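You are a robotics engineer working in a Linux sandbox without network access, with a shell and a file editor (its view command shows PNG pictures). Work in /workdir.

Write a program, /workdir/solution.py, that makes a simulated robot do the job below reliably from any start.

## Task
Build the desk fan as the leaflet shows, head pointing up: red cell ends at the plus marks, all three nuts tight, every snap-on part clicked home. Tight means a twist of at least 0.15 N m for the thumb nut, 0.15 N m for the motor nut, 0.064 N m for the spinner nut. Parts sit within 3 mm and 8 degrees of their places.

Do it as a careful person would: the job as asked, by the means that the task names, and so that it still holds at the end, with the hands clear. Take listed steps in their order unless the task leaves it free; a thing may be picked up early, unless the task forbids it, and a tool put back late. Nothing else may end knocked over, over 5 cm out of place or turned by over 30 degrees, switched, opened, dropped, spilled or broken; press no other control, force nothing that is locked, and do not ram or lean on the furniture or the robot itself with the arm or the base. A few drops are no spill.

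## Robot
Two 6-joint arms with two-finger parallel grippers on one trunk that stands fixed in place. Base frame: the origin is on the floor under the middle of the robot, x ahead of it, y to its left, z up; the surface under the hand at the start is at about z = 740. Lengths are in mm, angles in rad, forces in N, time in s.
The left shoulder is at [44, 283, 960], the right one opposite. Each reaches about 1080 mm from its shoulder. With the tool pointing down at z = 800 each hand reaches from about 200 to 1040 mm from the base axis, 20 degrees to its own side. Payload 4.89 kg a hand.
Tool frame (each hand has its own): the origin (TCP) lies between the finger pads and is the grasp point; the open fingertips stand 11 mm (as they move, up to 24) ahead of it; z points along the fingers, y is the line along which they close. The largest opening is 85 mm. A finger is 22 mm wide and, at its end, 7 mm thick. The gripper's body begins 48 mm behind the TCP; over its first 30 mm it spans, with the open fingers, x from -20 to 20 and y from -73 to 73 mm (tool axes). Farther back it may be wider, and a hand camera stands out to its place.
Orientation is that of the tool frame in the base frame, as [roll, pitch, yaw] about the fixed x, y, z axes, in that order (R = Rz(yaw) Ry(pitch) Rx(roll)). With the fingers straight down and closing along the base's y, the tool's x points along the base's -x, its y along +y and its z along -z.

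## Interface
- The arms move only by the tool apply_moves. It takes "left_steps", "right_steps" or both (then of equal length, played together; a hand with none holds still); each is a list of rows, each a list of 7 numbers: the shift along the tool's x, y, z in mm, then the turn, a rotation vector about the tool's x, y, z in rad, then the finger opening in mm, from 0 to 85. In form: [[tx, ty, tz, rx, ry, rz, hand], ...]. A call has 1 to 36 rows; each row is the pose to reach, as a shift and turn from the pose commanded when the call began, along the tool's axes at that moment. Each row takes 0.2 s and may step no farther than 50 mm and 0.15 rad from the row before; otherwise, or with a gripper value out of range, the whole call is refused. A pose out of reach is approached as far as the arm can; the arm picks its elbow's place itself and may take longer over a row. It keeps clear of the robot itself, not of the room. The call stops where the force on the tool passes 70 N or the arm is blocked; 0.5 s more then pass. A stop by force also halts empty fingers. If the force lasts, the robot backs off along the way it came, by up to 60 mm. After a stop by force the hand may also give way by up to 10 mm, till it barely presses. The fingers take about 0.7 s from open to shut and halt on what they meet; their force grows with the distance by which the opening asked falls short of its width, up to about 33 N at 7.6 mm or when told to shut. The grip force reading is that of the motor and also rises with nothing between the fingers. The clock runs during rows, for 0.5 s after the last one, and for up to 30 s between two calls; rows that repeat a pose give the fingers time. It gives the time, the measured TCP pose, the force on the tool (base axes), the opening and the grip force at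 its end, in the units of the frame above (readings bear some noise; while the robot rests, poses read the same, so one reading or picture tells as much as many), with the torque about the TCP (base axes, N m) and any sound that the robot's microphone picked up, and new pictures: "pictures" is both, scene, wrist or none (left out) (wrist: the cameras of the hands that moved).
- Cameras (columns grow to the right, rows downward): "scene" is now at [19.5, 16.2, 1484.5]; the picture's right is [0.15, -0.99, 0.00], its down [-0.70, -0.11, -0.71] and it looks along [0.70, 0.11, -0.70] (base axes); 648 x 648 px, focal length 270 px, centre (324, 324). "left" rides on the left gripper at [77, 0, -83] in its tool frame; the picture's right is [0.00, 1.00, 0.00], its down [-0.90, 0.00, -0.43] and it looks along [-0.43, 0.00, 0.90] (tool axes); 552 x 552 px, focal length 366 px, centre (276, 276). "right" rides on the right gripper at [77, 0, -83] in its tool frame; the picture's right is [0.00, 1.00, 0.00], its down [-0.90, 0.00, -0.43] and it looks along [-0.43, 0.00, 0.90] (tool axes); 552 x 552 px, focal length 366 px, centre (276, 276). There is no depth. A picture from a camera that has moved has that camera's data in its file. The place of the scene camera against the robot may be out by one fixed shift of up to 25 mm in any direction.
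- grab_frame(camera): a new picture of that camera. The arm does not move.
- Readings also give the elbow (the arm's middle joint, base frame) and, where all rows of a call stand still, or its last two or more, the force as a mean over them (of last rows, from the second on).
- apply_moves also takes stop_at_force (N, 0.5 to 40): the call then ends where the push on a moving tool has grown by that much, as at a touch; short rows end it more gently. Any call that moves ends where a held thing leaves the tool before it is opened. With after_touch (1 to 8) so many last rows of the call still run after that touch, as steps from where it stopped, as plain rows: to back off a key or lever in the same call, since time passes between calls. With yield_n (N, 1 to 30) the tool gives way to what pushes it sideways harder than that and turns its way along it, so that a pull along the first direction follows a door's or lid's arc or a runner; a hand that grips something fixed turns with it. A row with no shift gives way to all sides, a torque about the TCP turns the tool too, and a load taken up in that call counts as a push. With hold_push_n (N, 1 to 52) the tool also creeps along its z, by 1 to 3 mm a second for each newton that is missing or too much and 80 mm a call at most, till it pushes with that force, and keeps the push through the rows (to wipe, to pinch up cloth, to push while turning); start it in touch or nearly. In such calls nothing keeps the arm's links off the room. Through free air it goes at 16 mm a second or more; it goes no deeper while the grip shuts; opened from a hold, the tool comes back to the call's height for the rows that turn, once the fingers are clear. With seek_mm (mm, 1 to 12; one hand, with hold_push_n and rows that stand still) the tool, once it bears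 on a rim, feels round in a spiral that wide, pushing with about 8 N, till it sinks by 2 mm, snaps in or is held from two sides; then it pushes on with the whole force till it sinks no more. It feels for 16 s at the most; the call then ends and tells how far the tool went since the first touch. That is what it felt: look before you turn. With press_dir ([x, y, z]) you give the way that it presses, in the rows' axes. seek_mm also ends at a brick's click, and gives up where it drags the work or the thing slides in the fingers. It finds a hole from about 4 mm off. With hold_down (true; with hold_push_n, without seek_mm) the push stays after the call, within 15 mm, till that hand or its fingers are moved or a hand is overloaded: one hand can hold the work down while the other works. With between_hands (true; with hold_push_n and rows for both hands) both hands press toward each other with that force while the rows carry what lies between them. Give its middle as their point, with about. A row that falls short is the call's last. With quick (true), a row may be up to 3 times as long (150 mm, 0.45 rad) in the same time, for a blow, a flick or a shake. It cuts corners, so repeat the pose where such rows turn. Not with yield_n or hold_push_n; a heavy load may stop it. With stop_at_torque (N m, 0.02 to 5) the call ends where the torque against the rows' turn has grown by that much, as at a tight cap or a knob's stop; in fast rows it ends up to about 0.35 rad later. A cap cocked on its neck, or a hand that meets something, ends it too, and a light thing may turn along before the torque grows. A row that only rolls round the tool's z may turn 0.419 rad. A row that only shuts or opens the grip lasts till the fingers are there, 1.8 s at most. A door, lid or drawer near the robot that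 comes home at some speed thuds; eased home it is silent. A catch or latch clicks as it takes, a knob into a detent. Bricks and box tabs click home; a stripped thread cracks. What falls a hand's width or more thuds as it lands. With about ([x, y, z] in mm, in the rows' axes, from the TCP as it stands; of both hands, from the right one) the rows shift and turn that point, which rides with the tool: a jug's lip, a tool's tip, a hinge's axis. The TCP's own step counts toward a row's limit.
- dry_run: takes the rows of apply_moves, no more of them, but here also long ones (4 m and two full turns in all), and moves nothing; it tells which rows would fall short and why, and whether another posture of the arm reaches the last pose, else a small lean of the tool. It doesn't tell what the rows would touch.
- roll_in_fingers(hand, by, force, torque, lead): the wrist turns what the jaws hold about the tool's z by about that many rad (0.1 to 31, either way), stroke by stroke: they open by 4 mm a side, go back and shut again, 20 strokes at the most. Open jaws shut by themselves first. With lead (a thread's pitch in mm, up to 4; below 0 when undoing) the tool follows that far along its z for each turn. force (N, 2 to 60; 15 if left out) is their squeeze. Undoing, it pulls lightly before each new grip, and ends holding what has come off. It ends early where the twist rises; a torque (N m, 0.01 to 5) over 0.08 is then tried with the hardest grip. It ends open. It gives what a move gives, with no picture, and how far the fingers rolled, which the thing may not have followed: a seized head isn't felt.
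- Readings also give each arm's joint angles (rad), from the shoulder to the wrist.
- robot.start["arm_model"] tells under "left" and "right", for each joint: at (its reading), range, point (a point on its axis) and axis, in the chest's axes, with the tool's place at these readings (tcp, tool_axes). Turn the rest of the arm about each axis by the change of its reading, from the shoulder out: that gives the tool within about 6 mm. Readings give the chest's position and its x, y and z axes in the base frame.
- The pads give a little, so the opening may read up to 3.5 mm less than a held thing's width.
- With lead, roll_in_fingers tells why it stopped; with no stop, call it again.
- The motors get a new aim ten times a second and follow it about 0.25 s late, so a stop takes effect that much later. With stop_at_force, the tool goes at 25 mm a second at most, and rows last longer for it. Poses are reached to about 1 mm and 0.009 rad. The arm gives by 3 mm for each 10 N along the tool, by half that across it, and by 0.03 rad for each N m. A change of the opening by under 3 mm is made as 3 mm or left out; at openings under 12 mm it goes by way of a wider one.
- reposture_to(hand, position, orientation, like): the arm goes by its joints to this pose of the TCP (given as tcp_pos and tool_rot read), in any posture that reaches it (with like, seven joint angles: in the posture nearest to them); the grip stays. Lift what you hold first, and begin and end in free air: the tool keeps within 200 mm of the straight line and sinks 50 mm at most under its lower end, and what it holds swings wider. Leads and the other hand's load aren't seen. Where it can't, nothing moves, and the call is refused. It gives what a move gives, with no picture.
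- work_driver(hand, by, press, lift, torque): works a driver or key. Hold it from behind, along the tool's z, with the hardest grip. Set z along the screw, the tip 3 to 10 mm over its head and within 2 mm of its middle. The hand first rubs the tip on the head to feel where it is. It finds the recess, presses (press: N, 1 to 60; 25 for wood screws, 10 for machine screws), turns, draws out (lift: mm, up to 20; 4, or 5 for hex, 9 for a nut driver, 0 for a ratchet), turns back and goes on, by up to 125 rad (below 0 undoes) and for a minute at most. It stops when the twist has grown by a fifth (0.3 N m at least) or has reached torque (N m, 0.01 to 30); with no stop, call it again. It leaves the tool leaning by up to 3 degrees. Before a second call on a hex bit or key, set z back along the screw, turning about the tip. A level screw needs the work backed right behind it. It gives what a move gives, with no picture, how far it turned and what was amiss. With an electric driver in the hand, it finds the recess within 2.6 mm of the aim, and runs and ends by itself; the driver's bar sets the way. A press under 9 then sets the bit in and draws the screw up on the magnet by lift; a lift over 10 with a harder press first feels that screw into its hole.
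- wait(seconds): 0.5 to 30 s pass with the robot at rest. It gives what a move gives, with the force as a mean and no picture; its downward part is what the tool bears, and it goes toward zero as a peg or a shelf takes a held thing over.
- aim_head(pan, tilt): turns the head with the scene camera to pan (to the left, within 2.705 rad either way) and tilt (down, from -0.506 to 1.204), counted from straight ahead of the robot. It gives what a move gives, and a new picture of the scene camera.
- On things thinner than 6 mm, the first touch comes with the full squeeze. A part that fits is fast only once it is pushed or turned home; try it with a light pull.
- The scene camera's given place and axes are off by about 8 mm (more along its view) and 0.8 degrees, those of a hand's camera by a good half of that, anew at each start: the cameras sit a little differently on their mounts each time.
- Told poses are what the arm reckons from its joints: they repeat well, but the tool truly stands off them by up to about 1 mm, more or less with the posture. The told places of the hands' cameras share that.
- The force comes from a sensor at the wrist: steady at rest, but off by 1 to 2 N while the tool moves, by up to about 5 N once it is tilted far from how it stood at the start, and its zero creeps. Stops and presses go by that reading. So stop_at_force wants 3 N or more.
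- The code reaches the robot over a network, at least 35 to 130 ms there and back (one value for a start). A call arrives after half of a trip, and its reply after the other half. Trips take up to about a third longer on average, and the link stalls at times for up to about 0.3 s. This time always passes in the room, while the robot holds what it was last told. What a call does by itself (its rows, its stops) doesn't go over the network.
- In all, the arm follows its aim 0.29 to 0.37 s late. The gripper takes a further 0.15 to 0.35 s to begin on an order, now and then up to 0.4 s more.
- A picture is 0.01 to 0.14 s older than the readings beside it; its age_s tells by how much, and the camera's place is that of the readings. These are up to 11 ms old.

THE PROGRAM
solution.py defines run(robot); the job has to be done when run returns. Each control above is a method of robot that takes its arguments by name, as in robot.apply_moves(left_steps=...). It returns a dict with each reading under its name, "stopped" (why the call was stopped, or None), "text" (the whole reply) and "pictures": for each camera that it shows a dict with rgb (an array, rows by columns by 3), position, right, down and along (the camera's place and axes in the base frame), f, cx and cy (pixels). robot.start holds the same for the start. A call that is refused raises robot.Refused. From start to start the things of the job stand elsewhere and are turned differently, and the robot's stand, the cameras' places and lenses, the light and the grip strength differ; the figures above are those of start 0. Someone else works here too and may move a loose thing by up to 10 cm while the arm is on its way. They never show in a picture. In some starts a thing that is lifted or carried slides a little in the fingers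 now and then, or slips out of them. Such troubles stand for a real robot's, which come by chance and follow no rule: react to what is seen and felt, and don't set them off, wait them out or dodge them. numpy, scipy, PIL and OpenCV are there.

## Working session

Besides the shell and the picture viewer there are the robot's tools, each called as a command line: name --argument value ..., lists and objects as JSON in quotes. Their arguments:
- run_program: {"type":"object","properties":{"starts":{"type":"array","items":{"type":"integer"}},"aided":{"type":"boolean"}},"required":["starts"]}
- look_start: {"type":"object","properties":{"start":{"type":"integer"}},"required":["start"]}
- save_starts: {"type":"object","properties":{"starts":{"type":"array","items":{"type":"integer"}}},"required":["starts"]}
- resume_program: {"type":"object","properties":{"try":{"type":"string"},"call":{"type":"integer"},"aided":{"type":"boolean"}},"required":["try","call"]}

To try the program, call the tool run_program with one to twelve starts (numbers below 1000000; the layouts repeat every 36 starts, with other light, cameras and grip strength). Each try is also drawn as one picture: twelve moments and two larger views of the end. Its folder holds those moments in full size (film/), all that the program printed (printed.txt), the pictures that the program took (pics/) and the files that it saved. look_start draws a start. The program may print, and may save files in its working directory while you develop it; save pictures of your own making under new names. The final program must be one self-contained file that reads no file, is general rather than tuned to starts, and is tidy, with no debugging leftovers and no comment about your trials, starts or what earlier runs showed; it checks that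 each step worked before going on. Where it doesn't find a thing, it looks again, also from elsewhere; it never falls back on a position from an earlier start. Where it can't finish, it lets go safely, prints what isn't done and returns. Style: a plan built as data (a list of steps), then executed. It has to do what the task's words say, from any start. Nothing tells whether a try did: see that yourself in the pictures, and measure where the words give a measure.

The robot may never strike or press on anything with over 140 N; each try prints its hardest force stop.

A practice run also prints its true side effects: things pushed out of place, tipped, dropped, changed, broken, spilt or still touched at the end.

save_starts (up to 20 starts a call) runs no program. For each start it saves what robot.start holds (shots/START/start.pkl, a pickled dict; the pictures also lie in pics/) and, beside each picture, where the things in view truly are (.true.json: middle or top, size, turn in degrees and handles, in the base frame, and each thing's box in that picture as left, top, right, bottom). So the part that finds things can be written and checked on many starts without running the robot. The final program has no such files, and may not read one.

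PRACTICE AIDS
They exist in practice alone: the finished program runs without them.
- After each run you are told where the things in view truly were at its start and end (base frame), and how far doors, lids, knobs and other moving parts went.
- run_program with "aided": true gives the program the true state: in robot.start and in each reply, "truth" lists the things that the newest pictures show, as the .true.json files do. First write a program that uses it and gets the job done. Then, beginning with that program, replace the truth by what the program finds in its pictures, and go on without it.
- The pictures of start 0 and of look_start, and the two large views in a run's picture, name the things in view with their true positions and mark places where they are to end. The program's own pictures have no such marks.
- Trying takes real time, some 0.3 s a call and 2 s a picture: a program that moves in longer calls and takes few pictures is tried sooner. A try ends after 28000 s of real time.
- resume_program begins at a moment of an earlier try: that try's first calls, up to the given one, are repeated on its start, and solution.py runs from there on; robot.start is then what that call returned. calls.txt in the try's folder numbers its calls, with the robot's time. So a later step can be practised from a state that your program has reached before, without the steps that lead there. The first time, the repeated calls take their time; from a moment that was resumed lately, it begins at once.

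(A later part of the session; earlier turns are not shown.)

run_program --starts '[48,49,50,51,52,53,54,55,36,37,38,39]' --aided true

```text
start 48: the program ran to its end; ended at 1935 s after 862 calls; force stops 0; side effects: none; picture: runs/017_start48/film.png
truly, at the start (base frame, mm): round fan base middle [777.0, -30.0, 772.0], turned -93.0 degrees; steel ballast middle [656.0, 66.0, 750.0], turned 104.0 degrees; long cell middle [649.0, 449.0, 749.0], turned 36.0 degrees; long cell middle [610.0, 327.0, 749.0], turned -117.0 degrees; fan yoke middle [794.0, 161.0, 781.0], turned -105.0 degrees; motor guard middle [704.0, -220.0, 769.0], turned -90.0 degrees; large motor middle [659.0, -10.0, 774.0], turned 168.0 degrees; large rotor middle [837.0, 368.0, 751.0], turned -73.0 degrees; domed guard middle [941.0, -477.0, 759.0], turned -22.0 degrees; speed board middle [890.0, 238.0, 755.0], turned -57.0 degrees; base deck middle [659.0, 186.0, 750.0], turned -85.0 degrees; speed knob middle [1028.0, 263.0, 747.0], turned 119.0 degrees; thumb nut middle [631.0, -85.0, 748.0], turned 87.0 degrees; pivot cap middle [984.0, 36.0, 748.0], turned 133.0 degrees; pivot cap middle [924.0, -19.0, 748.0], turned 140.0 degrees; motor nut middle [936.0, -151.0, 749.0], turned 150.0 degrees
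truly, at the end (base frame, mm): round fan base middle [779.0, -27.0, 772.0], turned -94.0 degrees; fan yoke middle [779.0, -27.0, 823.0], turned 85.0 degrees; motor guard middle [778.0, -26.0, 845.0], turned -95.0 degrees; large rotor middle [781.0, -27.0, 864.0], turned -95.0 degrees; domed guard middle [778.0, -26.0, 889.0], turned 85.0 degrees; base deck middle [779.0, -27.0, 776.0], turned -94.0 degrees; speed knob middle [736.0, -24.0, 781.0], turned -95.0 degrees; pivot cap middle [771.0, -113.0, 864.0], turned -96.0 degrees; pivot cap middle [787.0, 59.0, 864.0], turned 85.0 degrees; motor nut middle [778.0, -26.0, 843.0], turned 178.0 degrees; guard rivet middle [861.0, -34.0, 878.0], turned -41.0 degrees; guard rivet middle [696.0, -19.0, 878.0], turned -86.0 degrees; hub plug middle [778.0, -26.0, 907.0], turned -116.0 degrees; cell holder middle [692.0, 330.0, 750.0], turned -87.0 degrees
The cell has slid in the fingers.
The fan is built.

start 49: the program ran to its end; ended at 2156 s after 951 calls; force stops 0; side effects: none; picture: runs/017_start49/film.png
truly, at the start (base frame, mm): round fan base middle [765.0, 30.0, 772.0], turned -103.0 degrees; steel ballast middle [851.0, 254.0, 750.0], turned 98.0 degrees; long cell middle [713.0, 524.0, 749.0], turned -56.0 degrees; long cell middle [755.0, 440.0, 749.0], turned 28.0 degrees; fan yoke middle [785.0, 224.0, 781.0], turned -94.0 degrees; motor guard middle [683.0, -175.0, 769.0], turned -86.0 degrees; large motor middle [824.0, -118.0, 774.0], turned 78.0 degrees; large rotor middle [943.0, 449.0, 751.0], turned -44.0 degrees; domed guard middle [945.0, -400.0, 759.0], turned -38.0 degrees; speed board middle [919.0, 215.0, 755.0], turned 16.0 degrees; base deck middle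 [637.0, 214.0, 750.0], turned -80.0 degrees; speed knob middle [863.0, 153.0, 747.0], turned -143.0 degrees; thumb nut middle [594.0, 4.0, 748.0], turned 39.0 degrees; pivot cap middle [926.0, 132.0, 748.0], turned -70.0 degrees; pivot cap middle [948.0, 5.0, 748.0], turned -178.0 degrees; motor nut middle [844.0, -214.0, 749.0], turned -163.0 degrees
truly, at the end (base frame, mm): round fan base middle [767.0, 29.0, 772.0], turned -104.0 degrees; fan yoke middle [767.0, 29.0, 823.0], turned -105.0 degrees; motor guard middle [767.0, 30.0, 845.0], turned -105.0 degrees; large rotor middle [769.0, 31.0, 864.0], turned -70.0 degrees; domed guard middle [767.0, 29.0, 889.0], turned 75.0 degrees; base deck middle [767.0, 29.0, 776.0], turned -104.0 degrees; speed knob middle [725.0, 39.0, 781.0], turned -103.0 degrees; pivot cap middle [744.0, -54.0, 864.0], turned 75.0 degrees; pivot cap middle [790.0, 112.0, 864.0], turned -105.0 degrees; motor nut middle [767.0, 30.0, 843.0], turned -146.0 degrees; guard rivet middle [847.0, 8.0, 878.0], turned -104.0 degrees; guard rivet middle [687.0, 52.0, 878.0], turned -179.0 degrees; hub plug middle [767.0, 29.0, 907.0], turned 85.0 degrees; cell holder middle [642.0, 380.0, 750.0], turned -87.0 degrees
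The cell has slid in the fingers.
second cell: the cell slipped out of the fingers.
thumb nut: the thumb nut slipped out of the fingers.
The motor guard has slid in the fingers.
first pivot cap: the pivot cap slipped out of the fingers.
rotor: the rotor slipped out of the fingers.
The fan is built.

start 50: the program ran to its end; ended at 1850 s after 838 calls; force stops 0; side effects: none; picture: runs/017_start50/film.png
truly, at the start (base frame, mm): round fan base middle [733.0, 30.0, 772.0], turned -90.0 degrees; steel ballast middle [549.0, 237.0, 750.0], turned 89.0 degrees; long cell middle [663.0, 421.0, 757.0], turned 2.0 degrees; long cell middle [630.0, 516.0, 749.0], turned -50.0 degrees; fan yoke middle [787.0, 229.0, 781.0], turned -84.0 degrees; motor guard middle [605.0, -175.0, 769.0], turned 4.0 degrees; large motor middle [915.0, -13.0, 774.0], turned 110.0 degrees; large rotor middle [901.0, 475.0, 751.0], turned 160.0 degrees; domed guard middle [897.0, -402.0, 759.0], turned 37.0 degrees; speed board middle [890.0, 50.0, 755.0], turned 163.0 degrees; base deck middle [659.0, 222.0, 750.0], turned -94.0 degrees; speed knob middle [875.0, 221.0, 747.0], turned 84.0 degrees; thumb nut middle [623.0, 5.0, 748.0], turned -113.0 degrees; pivot cap middle [885.0, 128.0, 748.0], turned -170.0 degrees; pivot cap middle [583.0, 83.0, 748.0], turned -141.0 degrees; motor nut middle [784.0, -172.0, 749.0], turned 115.0 degrees
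truly, at the end (base frame, mm): round fan base middle [735.0, 28.0, 772.0], turned -99.0 degrees; fan yoke middle [735.0, 29.0, 823.0], turned -100.0 degrees; motor guard middle [735.0, 29.0, 845.0], turned 80.0 degrees; large rotor middle [733.0, 28.0, 864.0], turned 117.0 degrees; domed guard middle [735.0, 29.0, 889.0], turned 80.0 degrees; base deck middle [735.0, 28.0, 776.0], turned -99.0 degrees; speed knob middle [693.0, 35.0, 781.0], turned -99.0 degrees; pivot cap middle [720.0, -56.0, 864.0], turned 80.0 degrees; pivot cap middle [751.0, 113.0, 864.0], turned 80.0 degrees; motor nut middle [735.0, 29.0, 843.0], turned 123.0 degrees; guard rivet middle [654.0, 44.0, 878.0], turned -40.0 degrees; guard rivet middle [817.0, 15.0, 878.0], turned -9.0 degrees; hub plug middle [735.0, 29.0, 907.0], turned -90.0 degrees; cell holder middle [664.0, 387.0, 750.0], turned -88.0 degrees
The cell has slid in the fingers.
The speed board has slid in the fingers.
The motor guard does not go in yet.
The pivot cap has slid in the fingers.
motor: the motor met something on its way down.
Trouble: the motor met something on its way down.
Trouble: the motor met something on its way down.
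Trouble: the motor met something on its way down.
Trouble: the motor met something on its way down.
The fan is built.

start 51: the program ran to its end; ended at 1717 s after 781 calls; force stops 0; side effects: none; picture: runs/017_start51/film.png
truly, at the start (base frame, mm): round fan base middle [799.0, 137.0, 772.0], turned -94.0 degrees; steel ballast middle [664.0, 206.0, 750.0], turned 164.0 degrees; long cell middle [703.0, 640.0, 749.0], turned 134.0 degrees; long cell middle [655.0, 483.0, 753.0], turned 11.0 degrees; fan yoke middle [855.0, 354.0, 781.0], turned 84.0 degrees; motor guard middle [722.0, -70.0, 769.0], turned -86.0 degrees; large motor middle [858.0, -1.0, 774.0], turned -41.0 degrees; large rotor middle [1002.0, 582.0, 751.0], turned 81.0 degrees; domed guard middle [873.0, -303.0, 759.0], turned 86.0 degrees; speed board middle [960.0, 386.0, 755.0], turned -9.0 degrees; base deck middle [703.0, 316.0, 750.0], turned -88.0 degrees; speed knob middle [962.0, 321.0, 747.0], turned 139.0 degrees; thumb nut middle [620.0, 66.0, 748.0], turned -137.0 degrees; pivot cap middle [982.0, 269.0, 748.0], turned 110.0 degrees; pivot cap middle [924.0, 231.0, 748.0], turned -141.0 degrees; motor nut middle [886.0, -124.0, 749.0], turned -96.0 degrees
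truly, at the end (base frame, mm): round fan base middle [804.0, 136.0, 772.0], turned -95.0 degrees; fan yoke middle [805.0, 136.0, 823.0], turned -96.0 degrees; motor guard middle [805.0, 136.0, 845.0], turned -96.0 degrees; large rotor middle [803.0, 136.0, 864.0], turned 85.0 degrees; domed guard middle [805.0, 135.0, 889.0], turned 84.0 degrees; base deck middle [804.0, 136.0, 776.0], turned -95.0 degrees; speed knob middle [762.0, 139.0, 781.0], turned -95.0 degrees; pivot cap middle [813.0, 222.0, 864.0], turned 84.0 degrees; pivot cap middle [796.0, 51.0, 864.0], turned -96.0 degrees; motor nut middle [805.0, 136.0, 843.0], turned -100.0 degrees; guard rivet middle [722.0, 144.0, 878.0], turned -78.0 degrees; guard rivet middle [887.0, 127.0, 878.0], turned -1.0 degrees; hub plug middle [805.0, 135.0, 907.0], turned 159.0 degrees; cell holder middle [728.0, 486.0, 750.0], turned -88.0 degrees
The fan is built.

start 52: the program ran to its end; ended at 1851 s after 818 calls; force stops 0; side effects: none; picture: runs/017_start52/film.png
truly, at the start (base frame, mm): round fan base middle [641.0, -11.0, 772.0], turned -88.0 degrees; steel ballast middle [468.0, 33.0, 750.0], turned -7.0 degrees; long cell middle [528.0, 354.0, 757.0], turned -1.0 degrees; long cell middle [527.0, 316.0, 757.0], turned -1.0 degrees; fan yoke middle [687.0, 196.0, 781.0], turned -90.0 degrees; motor guard middle [610.0, -222.0, 769.0], turned -94.0 degrees; large motor middle [531.0, -28.0, 774.0], turned -42.0 degrees; large rotor middle [804.0, 443.0, 751.0], turned 9.0 degrees; domed guard middle [677.0, -458.0, 759.0], turned 32.0 degrees; speed board middle [839.0, 199.0, 755.0], turned -30.0 degrees; base deck middle [573.0, 166.0, 750.0], turned -83.0 degrees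; speed knob middle [750.0, -86.0, 747.0], turned -28.0 degrees; thumb nut middle [495.0, -88.0, 748.0], turned 167.0 degrees; pivot cap middle [829.0, 131.0, 748.0], turned -105.0 degrees; pivot cap middle [797.0, 86.0, 748.0], turned -63.0 degrees; motor nut middle [820.0, -236.0, 749.0], turned -69.0 degrees
truly, at the end (base frame, mm): round fan base middle [642.0, -12.0, 772.0], turned -85.0 degrees; fan yoke middle [642.0, -12.0, 823.0], turned -87.0 degrees; motor guard middle [642.0, -13.0, 845.0], turned -87.0 degrees; large rotor middle [643.0, -10.0, 864.0], turned -14.0 degrees; domed guard middle [643.0, -14.0, 889.0], turned 93.0 degrees; base deck middle [642.0, -12.0, 776.0], turned -85.0 degrees; speed knob middle [599.0, -15.0, 781.0], turned -85.0 degrees; pivot cap middle [647.0, -98.0, 864.0], turned 93.0 degrees; pivot cap middle [637.0, 73.0, 864.0], turned -87.0 degrees; motor nut middle [642.0, -13.0, 843.0], turned -33.0 degrees; guard rivet middle [725.0, -8.0, 878.0], turned 174.0 degrees; guard rivet middle [559.0, -18.0, 878.0], turned 173.0 degrees; hub plug middle [643.0, -14.0, 907.0], turned 14.0 degrees; cell holder middle [527.0, 320.0, 750.0], turned -91.0 degrees
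The cell has slid in the fingers.
The fan is built.

start 53: the program ran to its end; ended at 1808 s after 806 calls; force stops 0; side effects: none; picture: runs/017_start53/film.png
truly, at the start (base frame, mm): round fan base middle [760.0, 125.0, 772.0], turned -97.0 degrees; steel ballast middle [628.0, 193.0, 750.0], turned -73.0 degrees; long cell middle [626.0, 401.0, 749.0], turned -30.0 degrees; long cell middle [613.0, 563.0, 749.0], turned -48.0 degrees; fan yoke middle [836.0, 359.0, 781.0], turned -92.0 degrees; motor guard middle [704.0, -94.0, 769.0], turned -86.0 degrees; large motor middle [907.0, 79.0, 774.0], turned -134.0 degrees; large rotor middle [1001.0, 572.0, 751.0], turned -23.0 degrees; domed guard middle [799.0, -310.0, 759.0], turned 179.0 degrees; speed board middle [949.0, 339.0, 755.0], turned 1.0 degrees; base deck middle [690.0, 312.0, 750.0], turned -90.0 degrees; speed knob middle [1089.0, 332.0, 747.0], turned -4.0 degrees; thumb nut middle [619.0, 49.0, 748.0], turned 109.0 degrees; pivot cap middle [888.0, 187.0, 748.0], turned -37.0 degrees; pivot cap middle [964.0, 115.0, 748.0], turned -29.0 degrees; motor nut middle [870.0, 4.0, 749.0], turned -93.0 degrees
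truly, at the end (base frame, mm): round fan base middle [763.0, 125.0, 772.0], turned -97.0 degrees; fan yoke middle [764.0, 124.0, 823.0], turned 82.0 degrees; motor guard middle [764.0, 124.0, 845.0], turned -98.0 degrees; large rotor middle [765.0, 127.0, 864.0], turned -25.0 degrees; domed guard middle [765.0, 124.0, 889.0], turned -98.0 degrees; base deck middle [763.0, 125.0, 776.0], turned -97.0 degrees; speed knob middle [721.0, 130.0, 781.0], turned -97.0 degrees; pivot cap middle [752.0, 39.0, 864.0], turned -97.0 degrees; pivot cap middle [775.0, 210.0, 864.0], turned -97.0 degrees; motor nut middle [764.0, 124.0, 843.0], turned -130.0 degrees; guard rivet middle [846.0, 113.0, 878.0], turned -173.0 degrees; guard rivet middle [682.0, 135.0, 878.0], turned 23.0 degrees; hub plug middle [765.0, 124.0, 907.0], turned 158.0 degrees; cell holder middle [715.0, 488.0, 750.0], turned -77.0 degrees
The fan is built.

start 54: the program ran to its end; ended at 1918 s after 859 calls; force stops 0; side effects: none; picture: runs/017_start54/film.png
truly, at the start (base frame, mm): round fan base middle [790.0, 70.0, 772.0], turned -90.0 degrees; steel ballast middle [628.0, 114.0, 750.0], turned -89.0 degrees; long cell middle [632.0, 389.0, 754.0], turned 161.0 degrees; long cell middle [631.0, 457.0, 749.0], turned 92.0 degrees; fan yoke middle [925.0, 215.0, 781.0], turned -81.0 degrees; motor guard middle [722.0, -120.0, 769.0], turned -86.0 degrees; large motor middle [1032.0, -133.0, 774.0], turned -108.0 degrees; large rotor middle [878.0, 567.0, 751.0], turned 106.0 degrees; domed guard middle [845.0, -348.0, 759.0], turned 74.0 degrees; speed board middle [961.0, 439.0, 755.0], turned 5.0 degrees; base deck middle [719.0, 260.0, 750.0], turned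 -84.0 degrees; speed knob middle [990.0, 253.0, 747.0], turned 10.0 degrees; thumb nut middle [672.0, 34.0, 748.0], turned -149.0 degrees; pivot cap middle [901.0, 406.0, 748.0], turned -74.0 degrees; pivot cap middle [965.0, 78.0, 748.0], turned -166.0 degrees; motor nut middle [936.0, -30.0, 749.0], turned 105.0 degrees
truly, at the end (base frame, mm): round fan base middle [791.0, 70.0, 772.0], turned -86.0 degrees; fan yoke middle [791.0, 70.0, 823.0], turned -88.0 degrees; motor guard middle [792.0, 70.0, 845.0], turned -88.0 degrees; large rotor middle [789.0, 70.0, 864.0], turned 92.0 degrees; domed guard middle [792.0, 70.0, 889.0], turned 92.0 degrees; base deck middle [791.0, 70.0, 776.0], turned -87.0 degrees; speed knob middle [749.0, 67.0, 781.0], turned -86.0 degrees; pivot cap middle [788.0, 156.0, 864.0], turned -87.0 degrees; pivot cap middle [795.0, -16.0, 864.0], turned -88.0 degrees; motor nut middle [792.0, 70.0, 843.0], turned 107.0 degrees; guard rivet middle [709.0, 67.0, 878.0], turned 106.0 degrees; guard rivet middle [874.0, 73.0, 878.0], turned 83.0 degrees; hub plug middle [792.0, 70.0, 907.0], turned -117.0 degrees; cell holder middle [691.0, 431.0, 750.0], turned -89.0 degrees
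speed board: the fingers did not close on the speed board.
speed board: the speed board is no longer as it was.
The fan is built.

start 55: the program crashed; ended at 84 s after 48 calls; force stops 0; side effects: none; picture: runs/017_start55/film.png
truly, at the start (base frame, mm): round fan base middle [822.0, -12.0, 772.0], turned -89.0 degrees; steel ballast middle [619.0, 16.0, 750.0], turned 23.0 degrees; long cell middle [717.0, 394.0, 757.0], turned 4.0 degrees; long cell middle [630.0, 360.0, 749.0], turned -122.0 degrees; fan yoke middle [883.0, 195.0, 781.0], turned -87.0 degrees; motor guard middle [686.0, -229.0, 769.0], turned 0.0 degrees; large motor middle [839.0, -168.0, 774.0], turned 155.0 degrees; large rotor middle [956.0, 413.0, 751.0], turned 4.0 degrees; domed guard middle [974.0, -388.0, 759.0], turned -47.0 degrees; speed board middle [1000.0, 296.0, 755.0], turned 137.0 degrees; base deck middle [751.0, 190.0, 750.0], turned -71.0 degrees; speed knob middle [951.0, 42.0, 747.0], turned -171.0 degrees; thumb nut middle [694.0, 38.0, 748.0], turned -92.0 degrees; pivot cap middle [852.0, -223.0, 748.0], turned 55.0 degrees; pivot cap middle [1009.0, 185.0, 748.0], turned -77.0 degrees; motor nut middle [970.0, -196.0, 749.0], turned 121.0 degrees
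truly, at the end (base frame, mm): round fan base middle [822.0, -12.0, 772.0], turned -89.0 degrees; steel ballast middle [619.0, 16.0, 750.0], turned 23.0 degrees; long cell middle [717.0, 394.0, 757.0], turned 4.0 degrees; long cell middle [630.0, 360.0, 749.0], turned -122.0 degrees; fan yoke middle [883.0, 195.0, 781.0], turned -87.0 degrees; motor guard middle [738.0, -293.0, 769.0], turned -1.0 degrees; large motor middle [839.0, -168.0, 774.0], turned 155.0 degrees; large rotor middle [956.0, 413.0, 751.0], turned 4.0 degrees; domed guard middle [974.0, -388.0, 759.0], turned -47.0 degrees; speed board middle [1000.0, 296.0, 755.0], turned 137.0 degrees; base deck middle [751.0, 190.0, 750.0], turned -71.0 degrees; speed knob middle [951.0, 42.0, 747.0], turned -171.0 degrees; thumb nut middle [694.0, 38.0, 748.0], turned -92.0 degrees; pivot cap middle [852.0, -223.0, 748.0], turned 55.0 degrees; pivot cap middle [1009.0, 185.0, 748.0], turned -77.0 degrees; motor nut middle [970.0, -196.0, 749.0], turned 121.0 degrees
Traceback (most recent call last):
  File "solution.py", line 2567, in run
    step.skill(job, *step.arguments)
    ~~~~~~~~~~^^^^^^^^^^^^^^^^^^^^^^
  File "solution.py", line 2177, in true_up
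    self.eyes.true_up(self.arms[HANDS.index(hand)])
    ~~~~~~~~~~~~~~~~~^^^^^^^^^^^^^^^^^^^^^^^^^^^^^^
  File "solution.py", line 2040, in true_up
    self.look_at_fan(arm) if thing.fitted else self.look_at(arm, thing)
                                               ~~~~~~~~~~~~^^^^^^^^^^^^
  File "solution.py", line 1974, in look_at
    self.bench.things += [thing] * (thing.merit > 0.36)
                         ~~~~~~~~^~~~~~~~~~~~~~~~~~~~~~
TypeError: can't multiply sequence by non-int of type 'numpy.bool'

start 36: the program ran to its end; ended at 1904 s after 834 calls; force stops 0; side effects: none; picture: runs/017_start36/film.png
truly, at the start (base frame, mm): round fan base middle [743.0, 121.0, 772.0], turned -91.0 degrees; steel ballast middle [926.0, 307.0, 750.0], turned 124.0 degrees; long cell middle [657.0, 509.0, 757.0], turned 2.0 degrees; long cell middle [652.0, 613.0, 749.0], turned -40.0 degrees; fan yoke middle [808.0, 351.0, 781.0], turned -79.0 degrees; motor guard middle [677.0, -65.0, 769.0], turned -89.0 degrees; large motor middle [869.0, 60.0, 774.0], turned 137.0 degrees; large rotor middle [854.0, 553.0, 751.0], turned -25.0 degrees; domed guard middle [877.0, -301.0, 759.0], turned 43.0 degrees; speed board middle [986.0, 386.0, 755.0], turned -32.0 degrees; base deck middle [674.0, 321.0, 750.0], turned -86.0 degrees; speed knob middle [894.0, 241.0, 747.0], turned 141.0 degrees; thumb nut middle [581.0, 141.0, 748.0], turned -31.0 degrees; pivot cap middle [932.0, 183.0, 748.0], turned -165.0 degrees; pivot cap middle [881.0, 146.0, 748.0], turned 66.0 degrees; motor nut middle [910.0, -67.0, 749.0], turned -150.0 degrees
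truly, at the end (base frame, mm): round fan base middle [744.0, 123.0, 772.0], turned -92.0 degrees; fan yoke middle [744.0, 123.0, 823.0], turned -92.0 degrees; motor guard middle [745.0, 123.0, 845.0], turned -92.0 degrees; large rotor middle [747.0, 124.0, 864.0], turned -55.0 degrees; domed guard middle [745.0, 123.0, 889.0], turned 88.0 degrees; base deck middle [744.0, 123.0, 776.0], turned -92.0 degrees; speed knob middle [701.0, 124.0, 781.0], turned -91.0 degrees; pivot cap middle [741.0, 37.0, 864.0], turned -92.0 degrees; pivot cap middle [747.0, 209.0, 864.0], turned 88.0 degrees; motor nut middle [745.0, 123.0, 843.0], turned -129.0 degrees; guard rivet middle [828.0, 120.0, 878.0], turned -35.0 degrees; guard rivet middle [662.0, 125.0, 878.0], turned -11.0 degrees; hub plug middle [745.0, 123.0, 907.0], turned -20.0 degrees; cell holder middle [659.0, 475.0, 750.0], turned -88.0 degrees
The speed board has slid in the fingers.
The pivot cap has slid in the fingers.
motor nut: the fingers did not close on the motor nut.
motor nut: the motor nut is no longer as it was.
The pivot cap is fast, but does not look as it should.
The fan is built.

start 37: the program ran to its end; ended at 2114 s after 935 calls; force stops 0; side effects: none; picture: runs/017_start37/film.png
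truly, at the start (base frame, mm): round fan base middle [639.0, 186.0, 772.0], turned -85.0 degrees; steel ballast middle [501.0, 255.0, 750.0], turned 112.0 degrees; long cell middle [593.0, 697.0, 749.0], turned 115.0 degrees; long cell middle [552.0, 613.0, 749.0], turned 0.0 degrees; fan yoke middle [738.0, 446.0, 781.0], turned 50.0 degrees; motor guard middle [575.0, -11.0, 769.0], turned -96.0 degrees; large motor middle [648.0, -167.0, 774.0], turned 69.0 degrees; large rotor middle [855.0, 638.0, 751.0], turned -83.0 degrees; domed guard middle [822.0, -160.0, 759.0], turned 7.0 degrees; speed board middle [816.0, 311.0, 755.0], turned 60.0 degrees; base deck middle [536.0, 380.0, 750.0], turned -87.0 degrees; speed knob middle [841.0, 535.0, 747.0], turned 82.0 degrees; thumb nut middle [507.0, 155.0, 748.0], turned 57.0 degrees; pivot cap middle [811.0, 195.0, 748.0], turned -97.0 degrees; pivot cap middle [786.0, 147.0, 748.0], turned -121.0 degrees; motor nut middle [722.0, -21.0, 749.0], turned -91.0 degrees
truly, at the end (base frame, mm): round fan base middle [641.0, 185.0, 772.0], turned -83.0 degrees; fan yoke middle [641.0, 185.0, 823.0], turned -84.0 degrees; motor guard middle [642.0, 185.0, 845.0], turned -84.0 degrees; large rotor middle [644.0, 184.0, 864.0], turned -119.0 degrees; domed guard middle [641.0, 185.0, 889.0], turned 96.0 degrees; base deck middle [641.0, 185.0, 776.0], turned -83.0 degrees; speed knob middle [599.0, 180.0, 781.0], turned -82.0 degrees; pivot cap middle [651.0, 100.0, 864.0], turned 96.0 degrees; pivot cap middle [632.0, 271.0, 864.0], turned -84.0 degrees; motor nut middle [642.0, 185.0, 843.0], turned -72.0 degrees; guard rivet middle [724.0, 194.0, 878.0], turned -52.0 degrees; guard rivet middle [559.0, 177.0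, 878.0], turned -34.0 degrees; hub plug middle [641.0, 185.0, 907.0], turned -70.0 degrees; cell holder middle [542.0, 530.0, 750.0], turned -87.0 degrees
motor: the motor met something on its way down.
Trouble: the motor met something on its way down.
Trouble: the motor met something on its way down.
Trouble: the motor met something on its way down.
Trouble: the motor met something on its way down.
first push pin: the push pin slipped out of the fingers.
The fan is built.

start 38: the program ran to its end; ended at 1828 s after 808 calls; force stops 0; side effects: none; picture: runs/017_start38/film.png
truly, at the start (base frame, mm): round fan base middle [708.0, -30.0, 772.0], turned -91.0 degrees; steel ballast middle [810.0, 146.0, 750.0], turned -106.0 degrees; long cell middle [599.0, 456.0, 749.0], turned -178.0 degrees; long cell middle [737.0, 435.0, 749.0], turned 25.0 degrees; fan yoke middle [748.0, 209.0, 781.0], turned -85.0 degrees; motor guard middle [673.0, -222.0, 769.0], turned -88.0 degrees; large motor middle [807.0, -184.0, 774.0], turned -143.0 degrees; large rotor middle [919.0, 409.0, 751.0], turned 86.0 degrees; domed guard middle [803.0, -501.0, 759.0], turned 69.0 degrees; speed board middle [883.0, -35.0, 755.0], turned -41.0 degrees; base deck middle [631.0, 169.0, 750.0], turned 87.0 degrees; speed knob middle [877.0, 247.0, 747.0], turned 19.0 degrees; thumb nut middle [583.0, 50.0, 748.0], turned -45.0 degrees; pivot cap middle [901.0, 144.0, 748.0], turned 23.0 degrees; pivot cap middle [930.0, 84.0, 748.0], turned -25.0 degrees; motor nut middle [888.0, -267.0, 749.0], turned -156.0 degrees
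truly, at the end (base frame, mm): round fan base middle [709.0, -30.0, 772.0], turned -93.0 degrees; fan yoke middle [708.0, -30.0, 823.0], turned -93.0 degrees; motor guard middle [708.0, -30.0, 845.0], turned -93.0 degrees; large rotor middle [708.0, -27.0, 864.0], turned 16.0 degrees; domed guard middle [708.0, -30.0, 889.0], turned 87.0 degrees; base deck middle [709.0, -30.0, 776.0], turned -93.0 degrees; speed knob middle [666.0, -28.0, 781.0], turned -92.0 degrees; pivot cap middle [712.0, 55.0, 864.0], turned -93.0 degrees; pivot cap middle [704.0, -116.0, 864.0], turned 88.0 degrees; motor nut middle [708.0, -30.0, 843.0], turned -127.0 degrees; guard rivet middle [791.0, -34.0, 878.0], turned -111.0 degrees; guard rivet middle [625.0, -26.0, 878.0], turned -145.0 degrees; hub plug middle [708.0, -30.0, 907.0], turned -72.0 degrees; cell holder middle [651.0, 323.0, 750.0], turned -86.0 degrees
The fan is built.

start 39: the program ran to its end; ended at 1886 s after 824 calls; force stops 0; side effects: none; picture: runs/017_start39/film.png
truly, at the start (base frame, mm): round fan base middle [723.0, 22.0, 772.0], turned -96.0 degrees; steel ballast middle [585.0, 93.0, 750.0], turned -92.0 degrees; long cell middle [612.0, 552.0, 749.0], turned 144.0 degrees; long cell middle [693.0, 486.0, 749.0], turned -98.0 degrees; fan yoke middle [777.0, 219.0, 781.0], turned -88.0 degrees; motor guard middle [668.0, -173.0, 769.0], turned -90.0 degrees; large motor middle [846.0, 103.0, 774.0], turned 22.0 degrees; large rotor middle [829.0, 448.0, 751.0], turned -87.0 degrees; domed guard middle [853.0, -406.0, 759.0], turned -101.0 degrees; speed board middle [932.0, 25.0, 755.0], turned -66.0 degrees; base deck middle [648.0, 216.0, 750.0], turned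 -86.0 degrees; speed knob middle [941.0, 297.0, 747.0], turned -5.0 degrees; thumb nut middle [598.0, -38.0, 748.0], turned -137.0 degrees; pivot cap middle [876.0, 205.0, 748.0], turned 56.0 degrees; pivot cap middle [866.0, -229.0, 748.0], turned -153.0 degrees; motor nut middle [834.0, -118.0, 749.0], turned -6.0 degrees
truly, at the end (base frame, mm): round fan base middle [726.0, 25.0, 772.0], turned -97.0 degrees; fan yoke middle [726.0, 25.0, 823.0], turned -99.0 degrees; motor guard middle [726.0, 26.0, 845.0], turned -99.0 degrees; large rotor middle [729.0, 25.0, 864.0], turned -98.0 degrees; domed guard middle [726.0, 26.0, 889.0], turned -99.0 degrees; base deck middle [726.0, 25.0, 776.0], turned -98.0 degrees; speed knob middle [683.0, 31.0, 781.0], turned -98.0 degrees; pivot cap middle [738.0, 110.0, 864.0], turned -98.0 degrees; pivot cap middle [713.0, -60.0, 864.0], turned -98.0 degrees; motor nut middle [726.0, 26.0, 843.0], turned 1.0 degrees; guard rivet middle [808.0, 13.0, 878.0], turned -21.0 degrees; guard rivet middle [644.0, 38.0, 878.0], turned -57.0 degrees; hub plug middle [726.0, 26.0, 907.0], turned -169.0 degrees; cell holder middle [642.0, 380.0, 750.0], turned -87.0 degrees
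The fan is built.
```

```bash
cd /workdir; wc -l src/*.py; cat /tmp/near.txt | tail -15; cat /tmp/far.txt | tail -15
```

```text
   292 src/a_geom.py
   230 src/b_shapes.py
   294 src/c_fit.py
   226 src/d_arm.py
   180 src/e_kinds.py
   205 src/f_find.py
   157 src/f_hunt.py
   282 src/g_room.py
   637 src/h_job.py
    74 src/i_plan.py
  2577 total
      3 BAD     142 OK        4 pos 
BAD pivot cap     1/442 t0   z866 d16.7 dt5 m0.47 w0.47  30s
pos pivot cap     3/253 t90  z754 d6.3 dt22 m0.48 w0.00 | right #1 m0.48 20s
pos pivot cap     5/337 t90  z748 d5.1 dt22 m0.45 w0.00  11s
pos pivot cap     6/501 t75  z838 d12.2 dt8 m0.33 w0.30 | right #1 m0.33 12s
BAD push pin      5/437 t180 z751 d28.4 dt1 m0.73 w0.73  5s
BAD push pin      6/426 t156 z833 d34.2 dt143 m0.34 w0.34  7s
pos rotor         1/644 t180 z751 d3.0 dt178 m0.44 w0.00 | right #1 m0.44 8s
      6 BAD     133 OK        5 pos 
pos domed guard   6/629 t180 z759 d12.9 dt175 m0.51 w0.35 | right #6 m0.45 10s
pos domed guard   7/612 t171 z762 d13.6 dt159 m0.48 w0.36  7s
pos domed guard  19/739 t180 z759 d14.3 dt172 m0.45 w0.41  6s
BAD hub plug     11/382 t82  z758 d128.3 dt62 m0.33 w0.33  5s
BAD motor         4/258 t91  z773 d110.7 dt45 m0.28 w0.28 | right #8 m0.18 11s
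BAD motor         6/552 t90  z756 d266.5 dt43 m0.23 w0.23 | right #1 m0.23 10s
BAD motor        11/510 t0   z774 d194.5 dt9 m0.36 w0.36  14s
pos push pin      4/206 t90  z752 d4.0 dt83 m0.35 w0.28 | right #1 m0.34 8s
pos rotor         1/644 t180 z751 d3.6 dt179 m0.46 w0.26 | right #1 m0.46 5s
BAD spinner nut   4/232 t30  z757 d180.8 dt10 m0.18 w0.18  5s
BAD spinner nut   5/387 t77  z761 d79.0 dt56 m0.45 w0.45  5s
```

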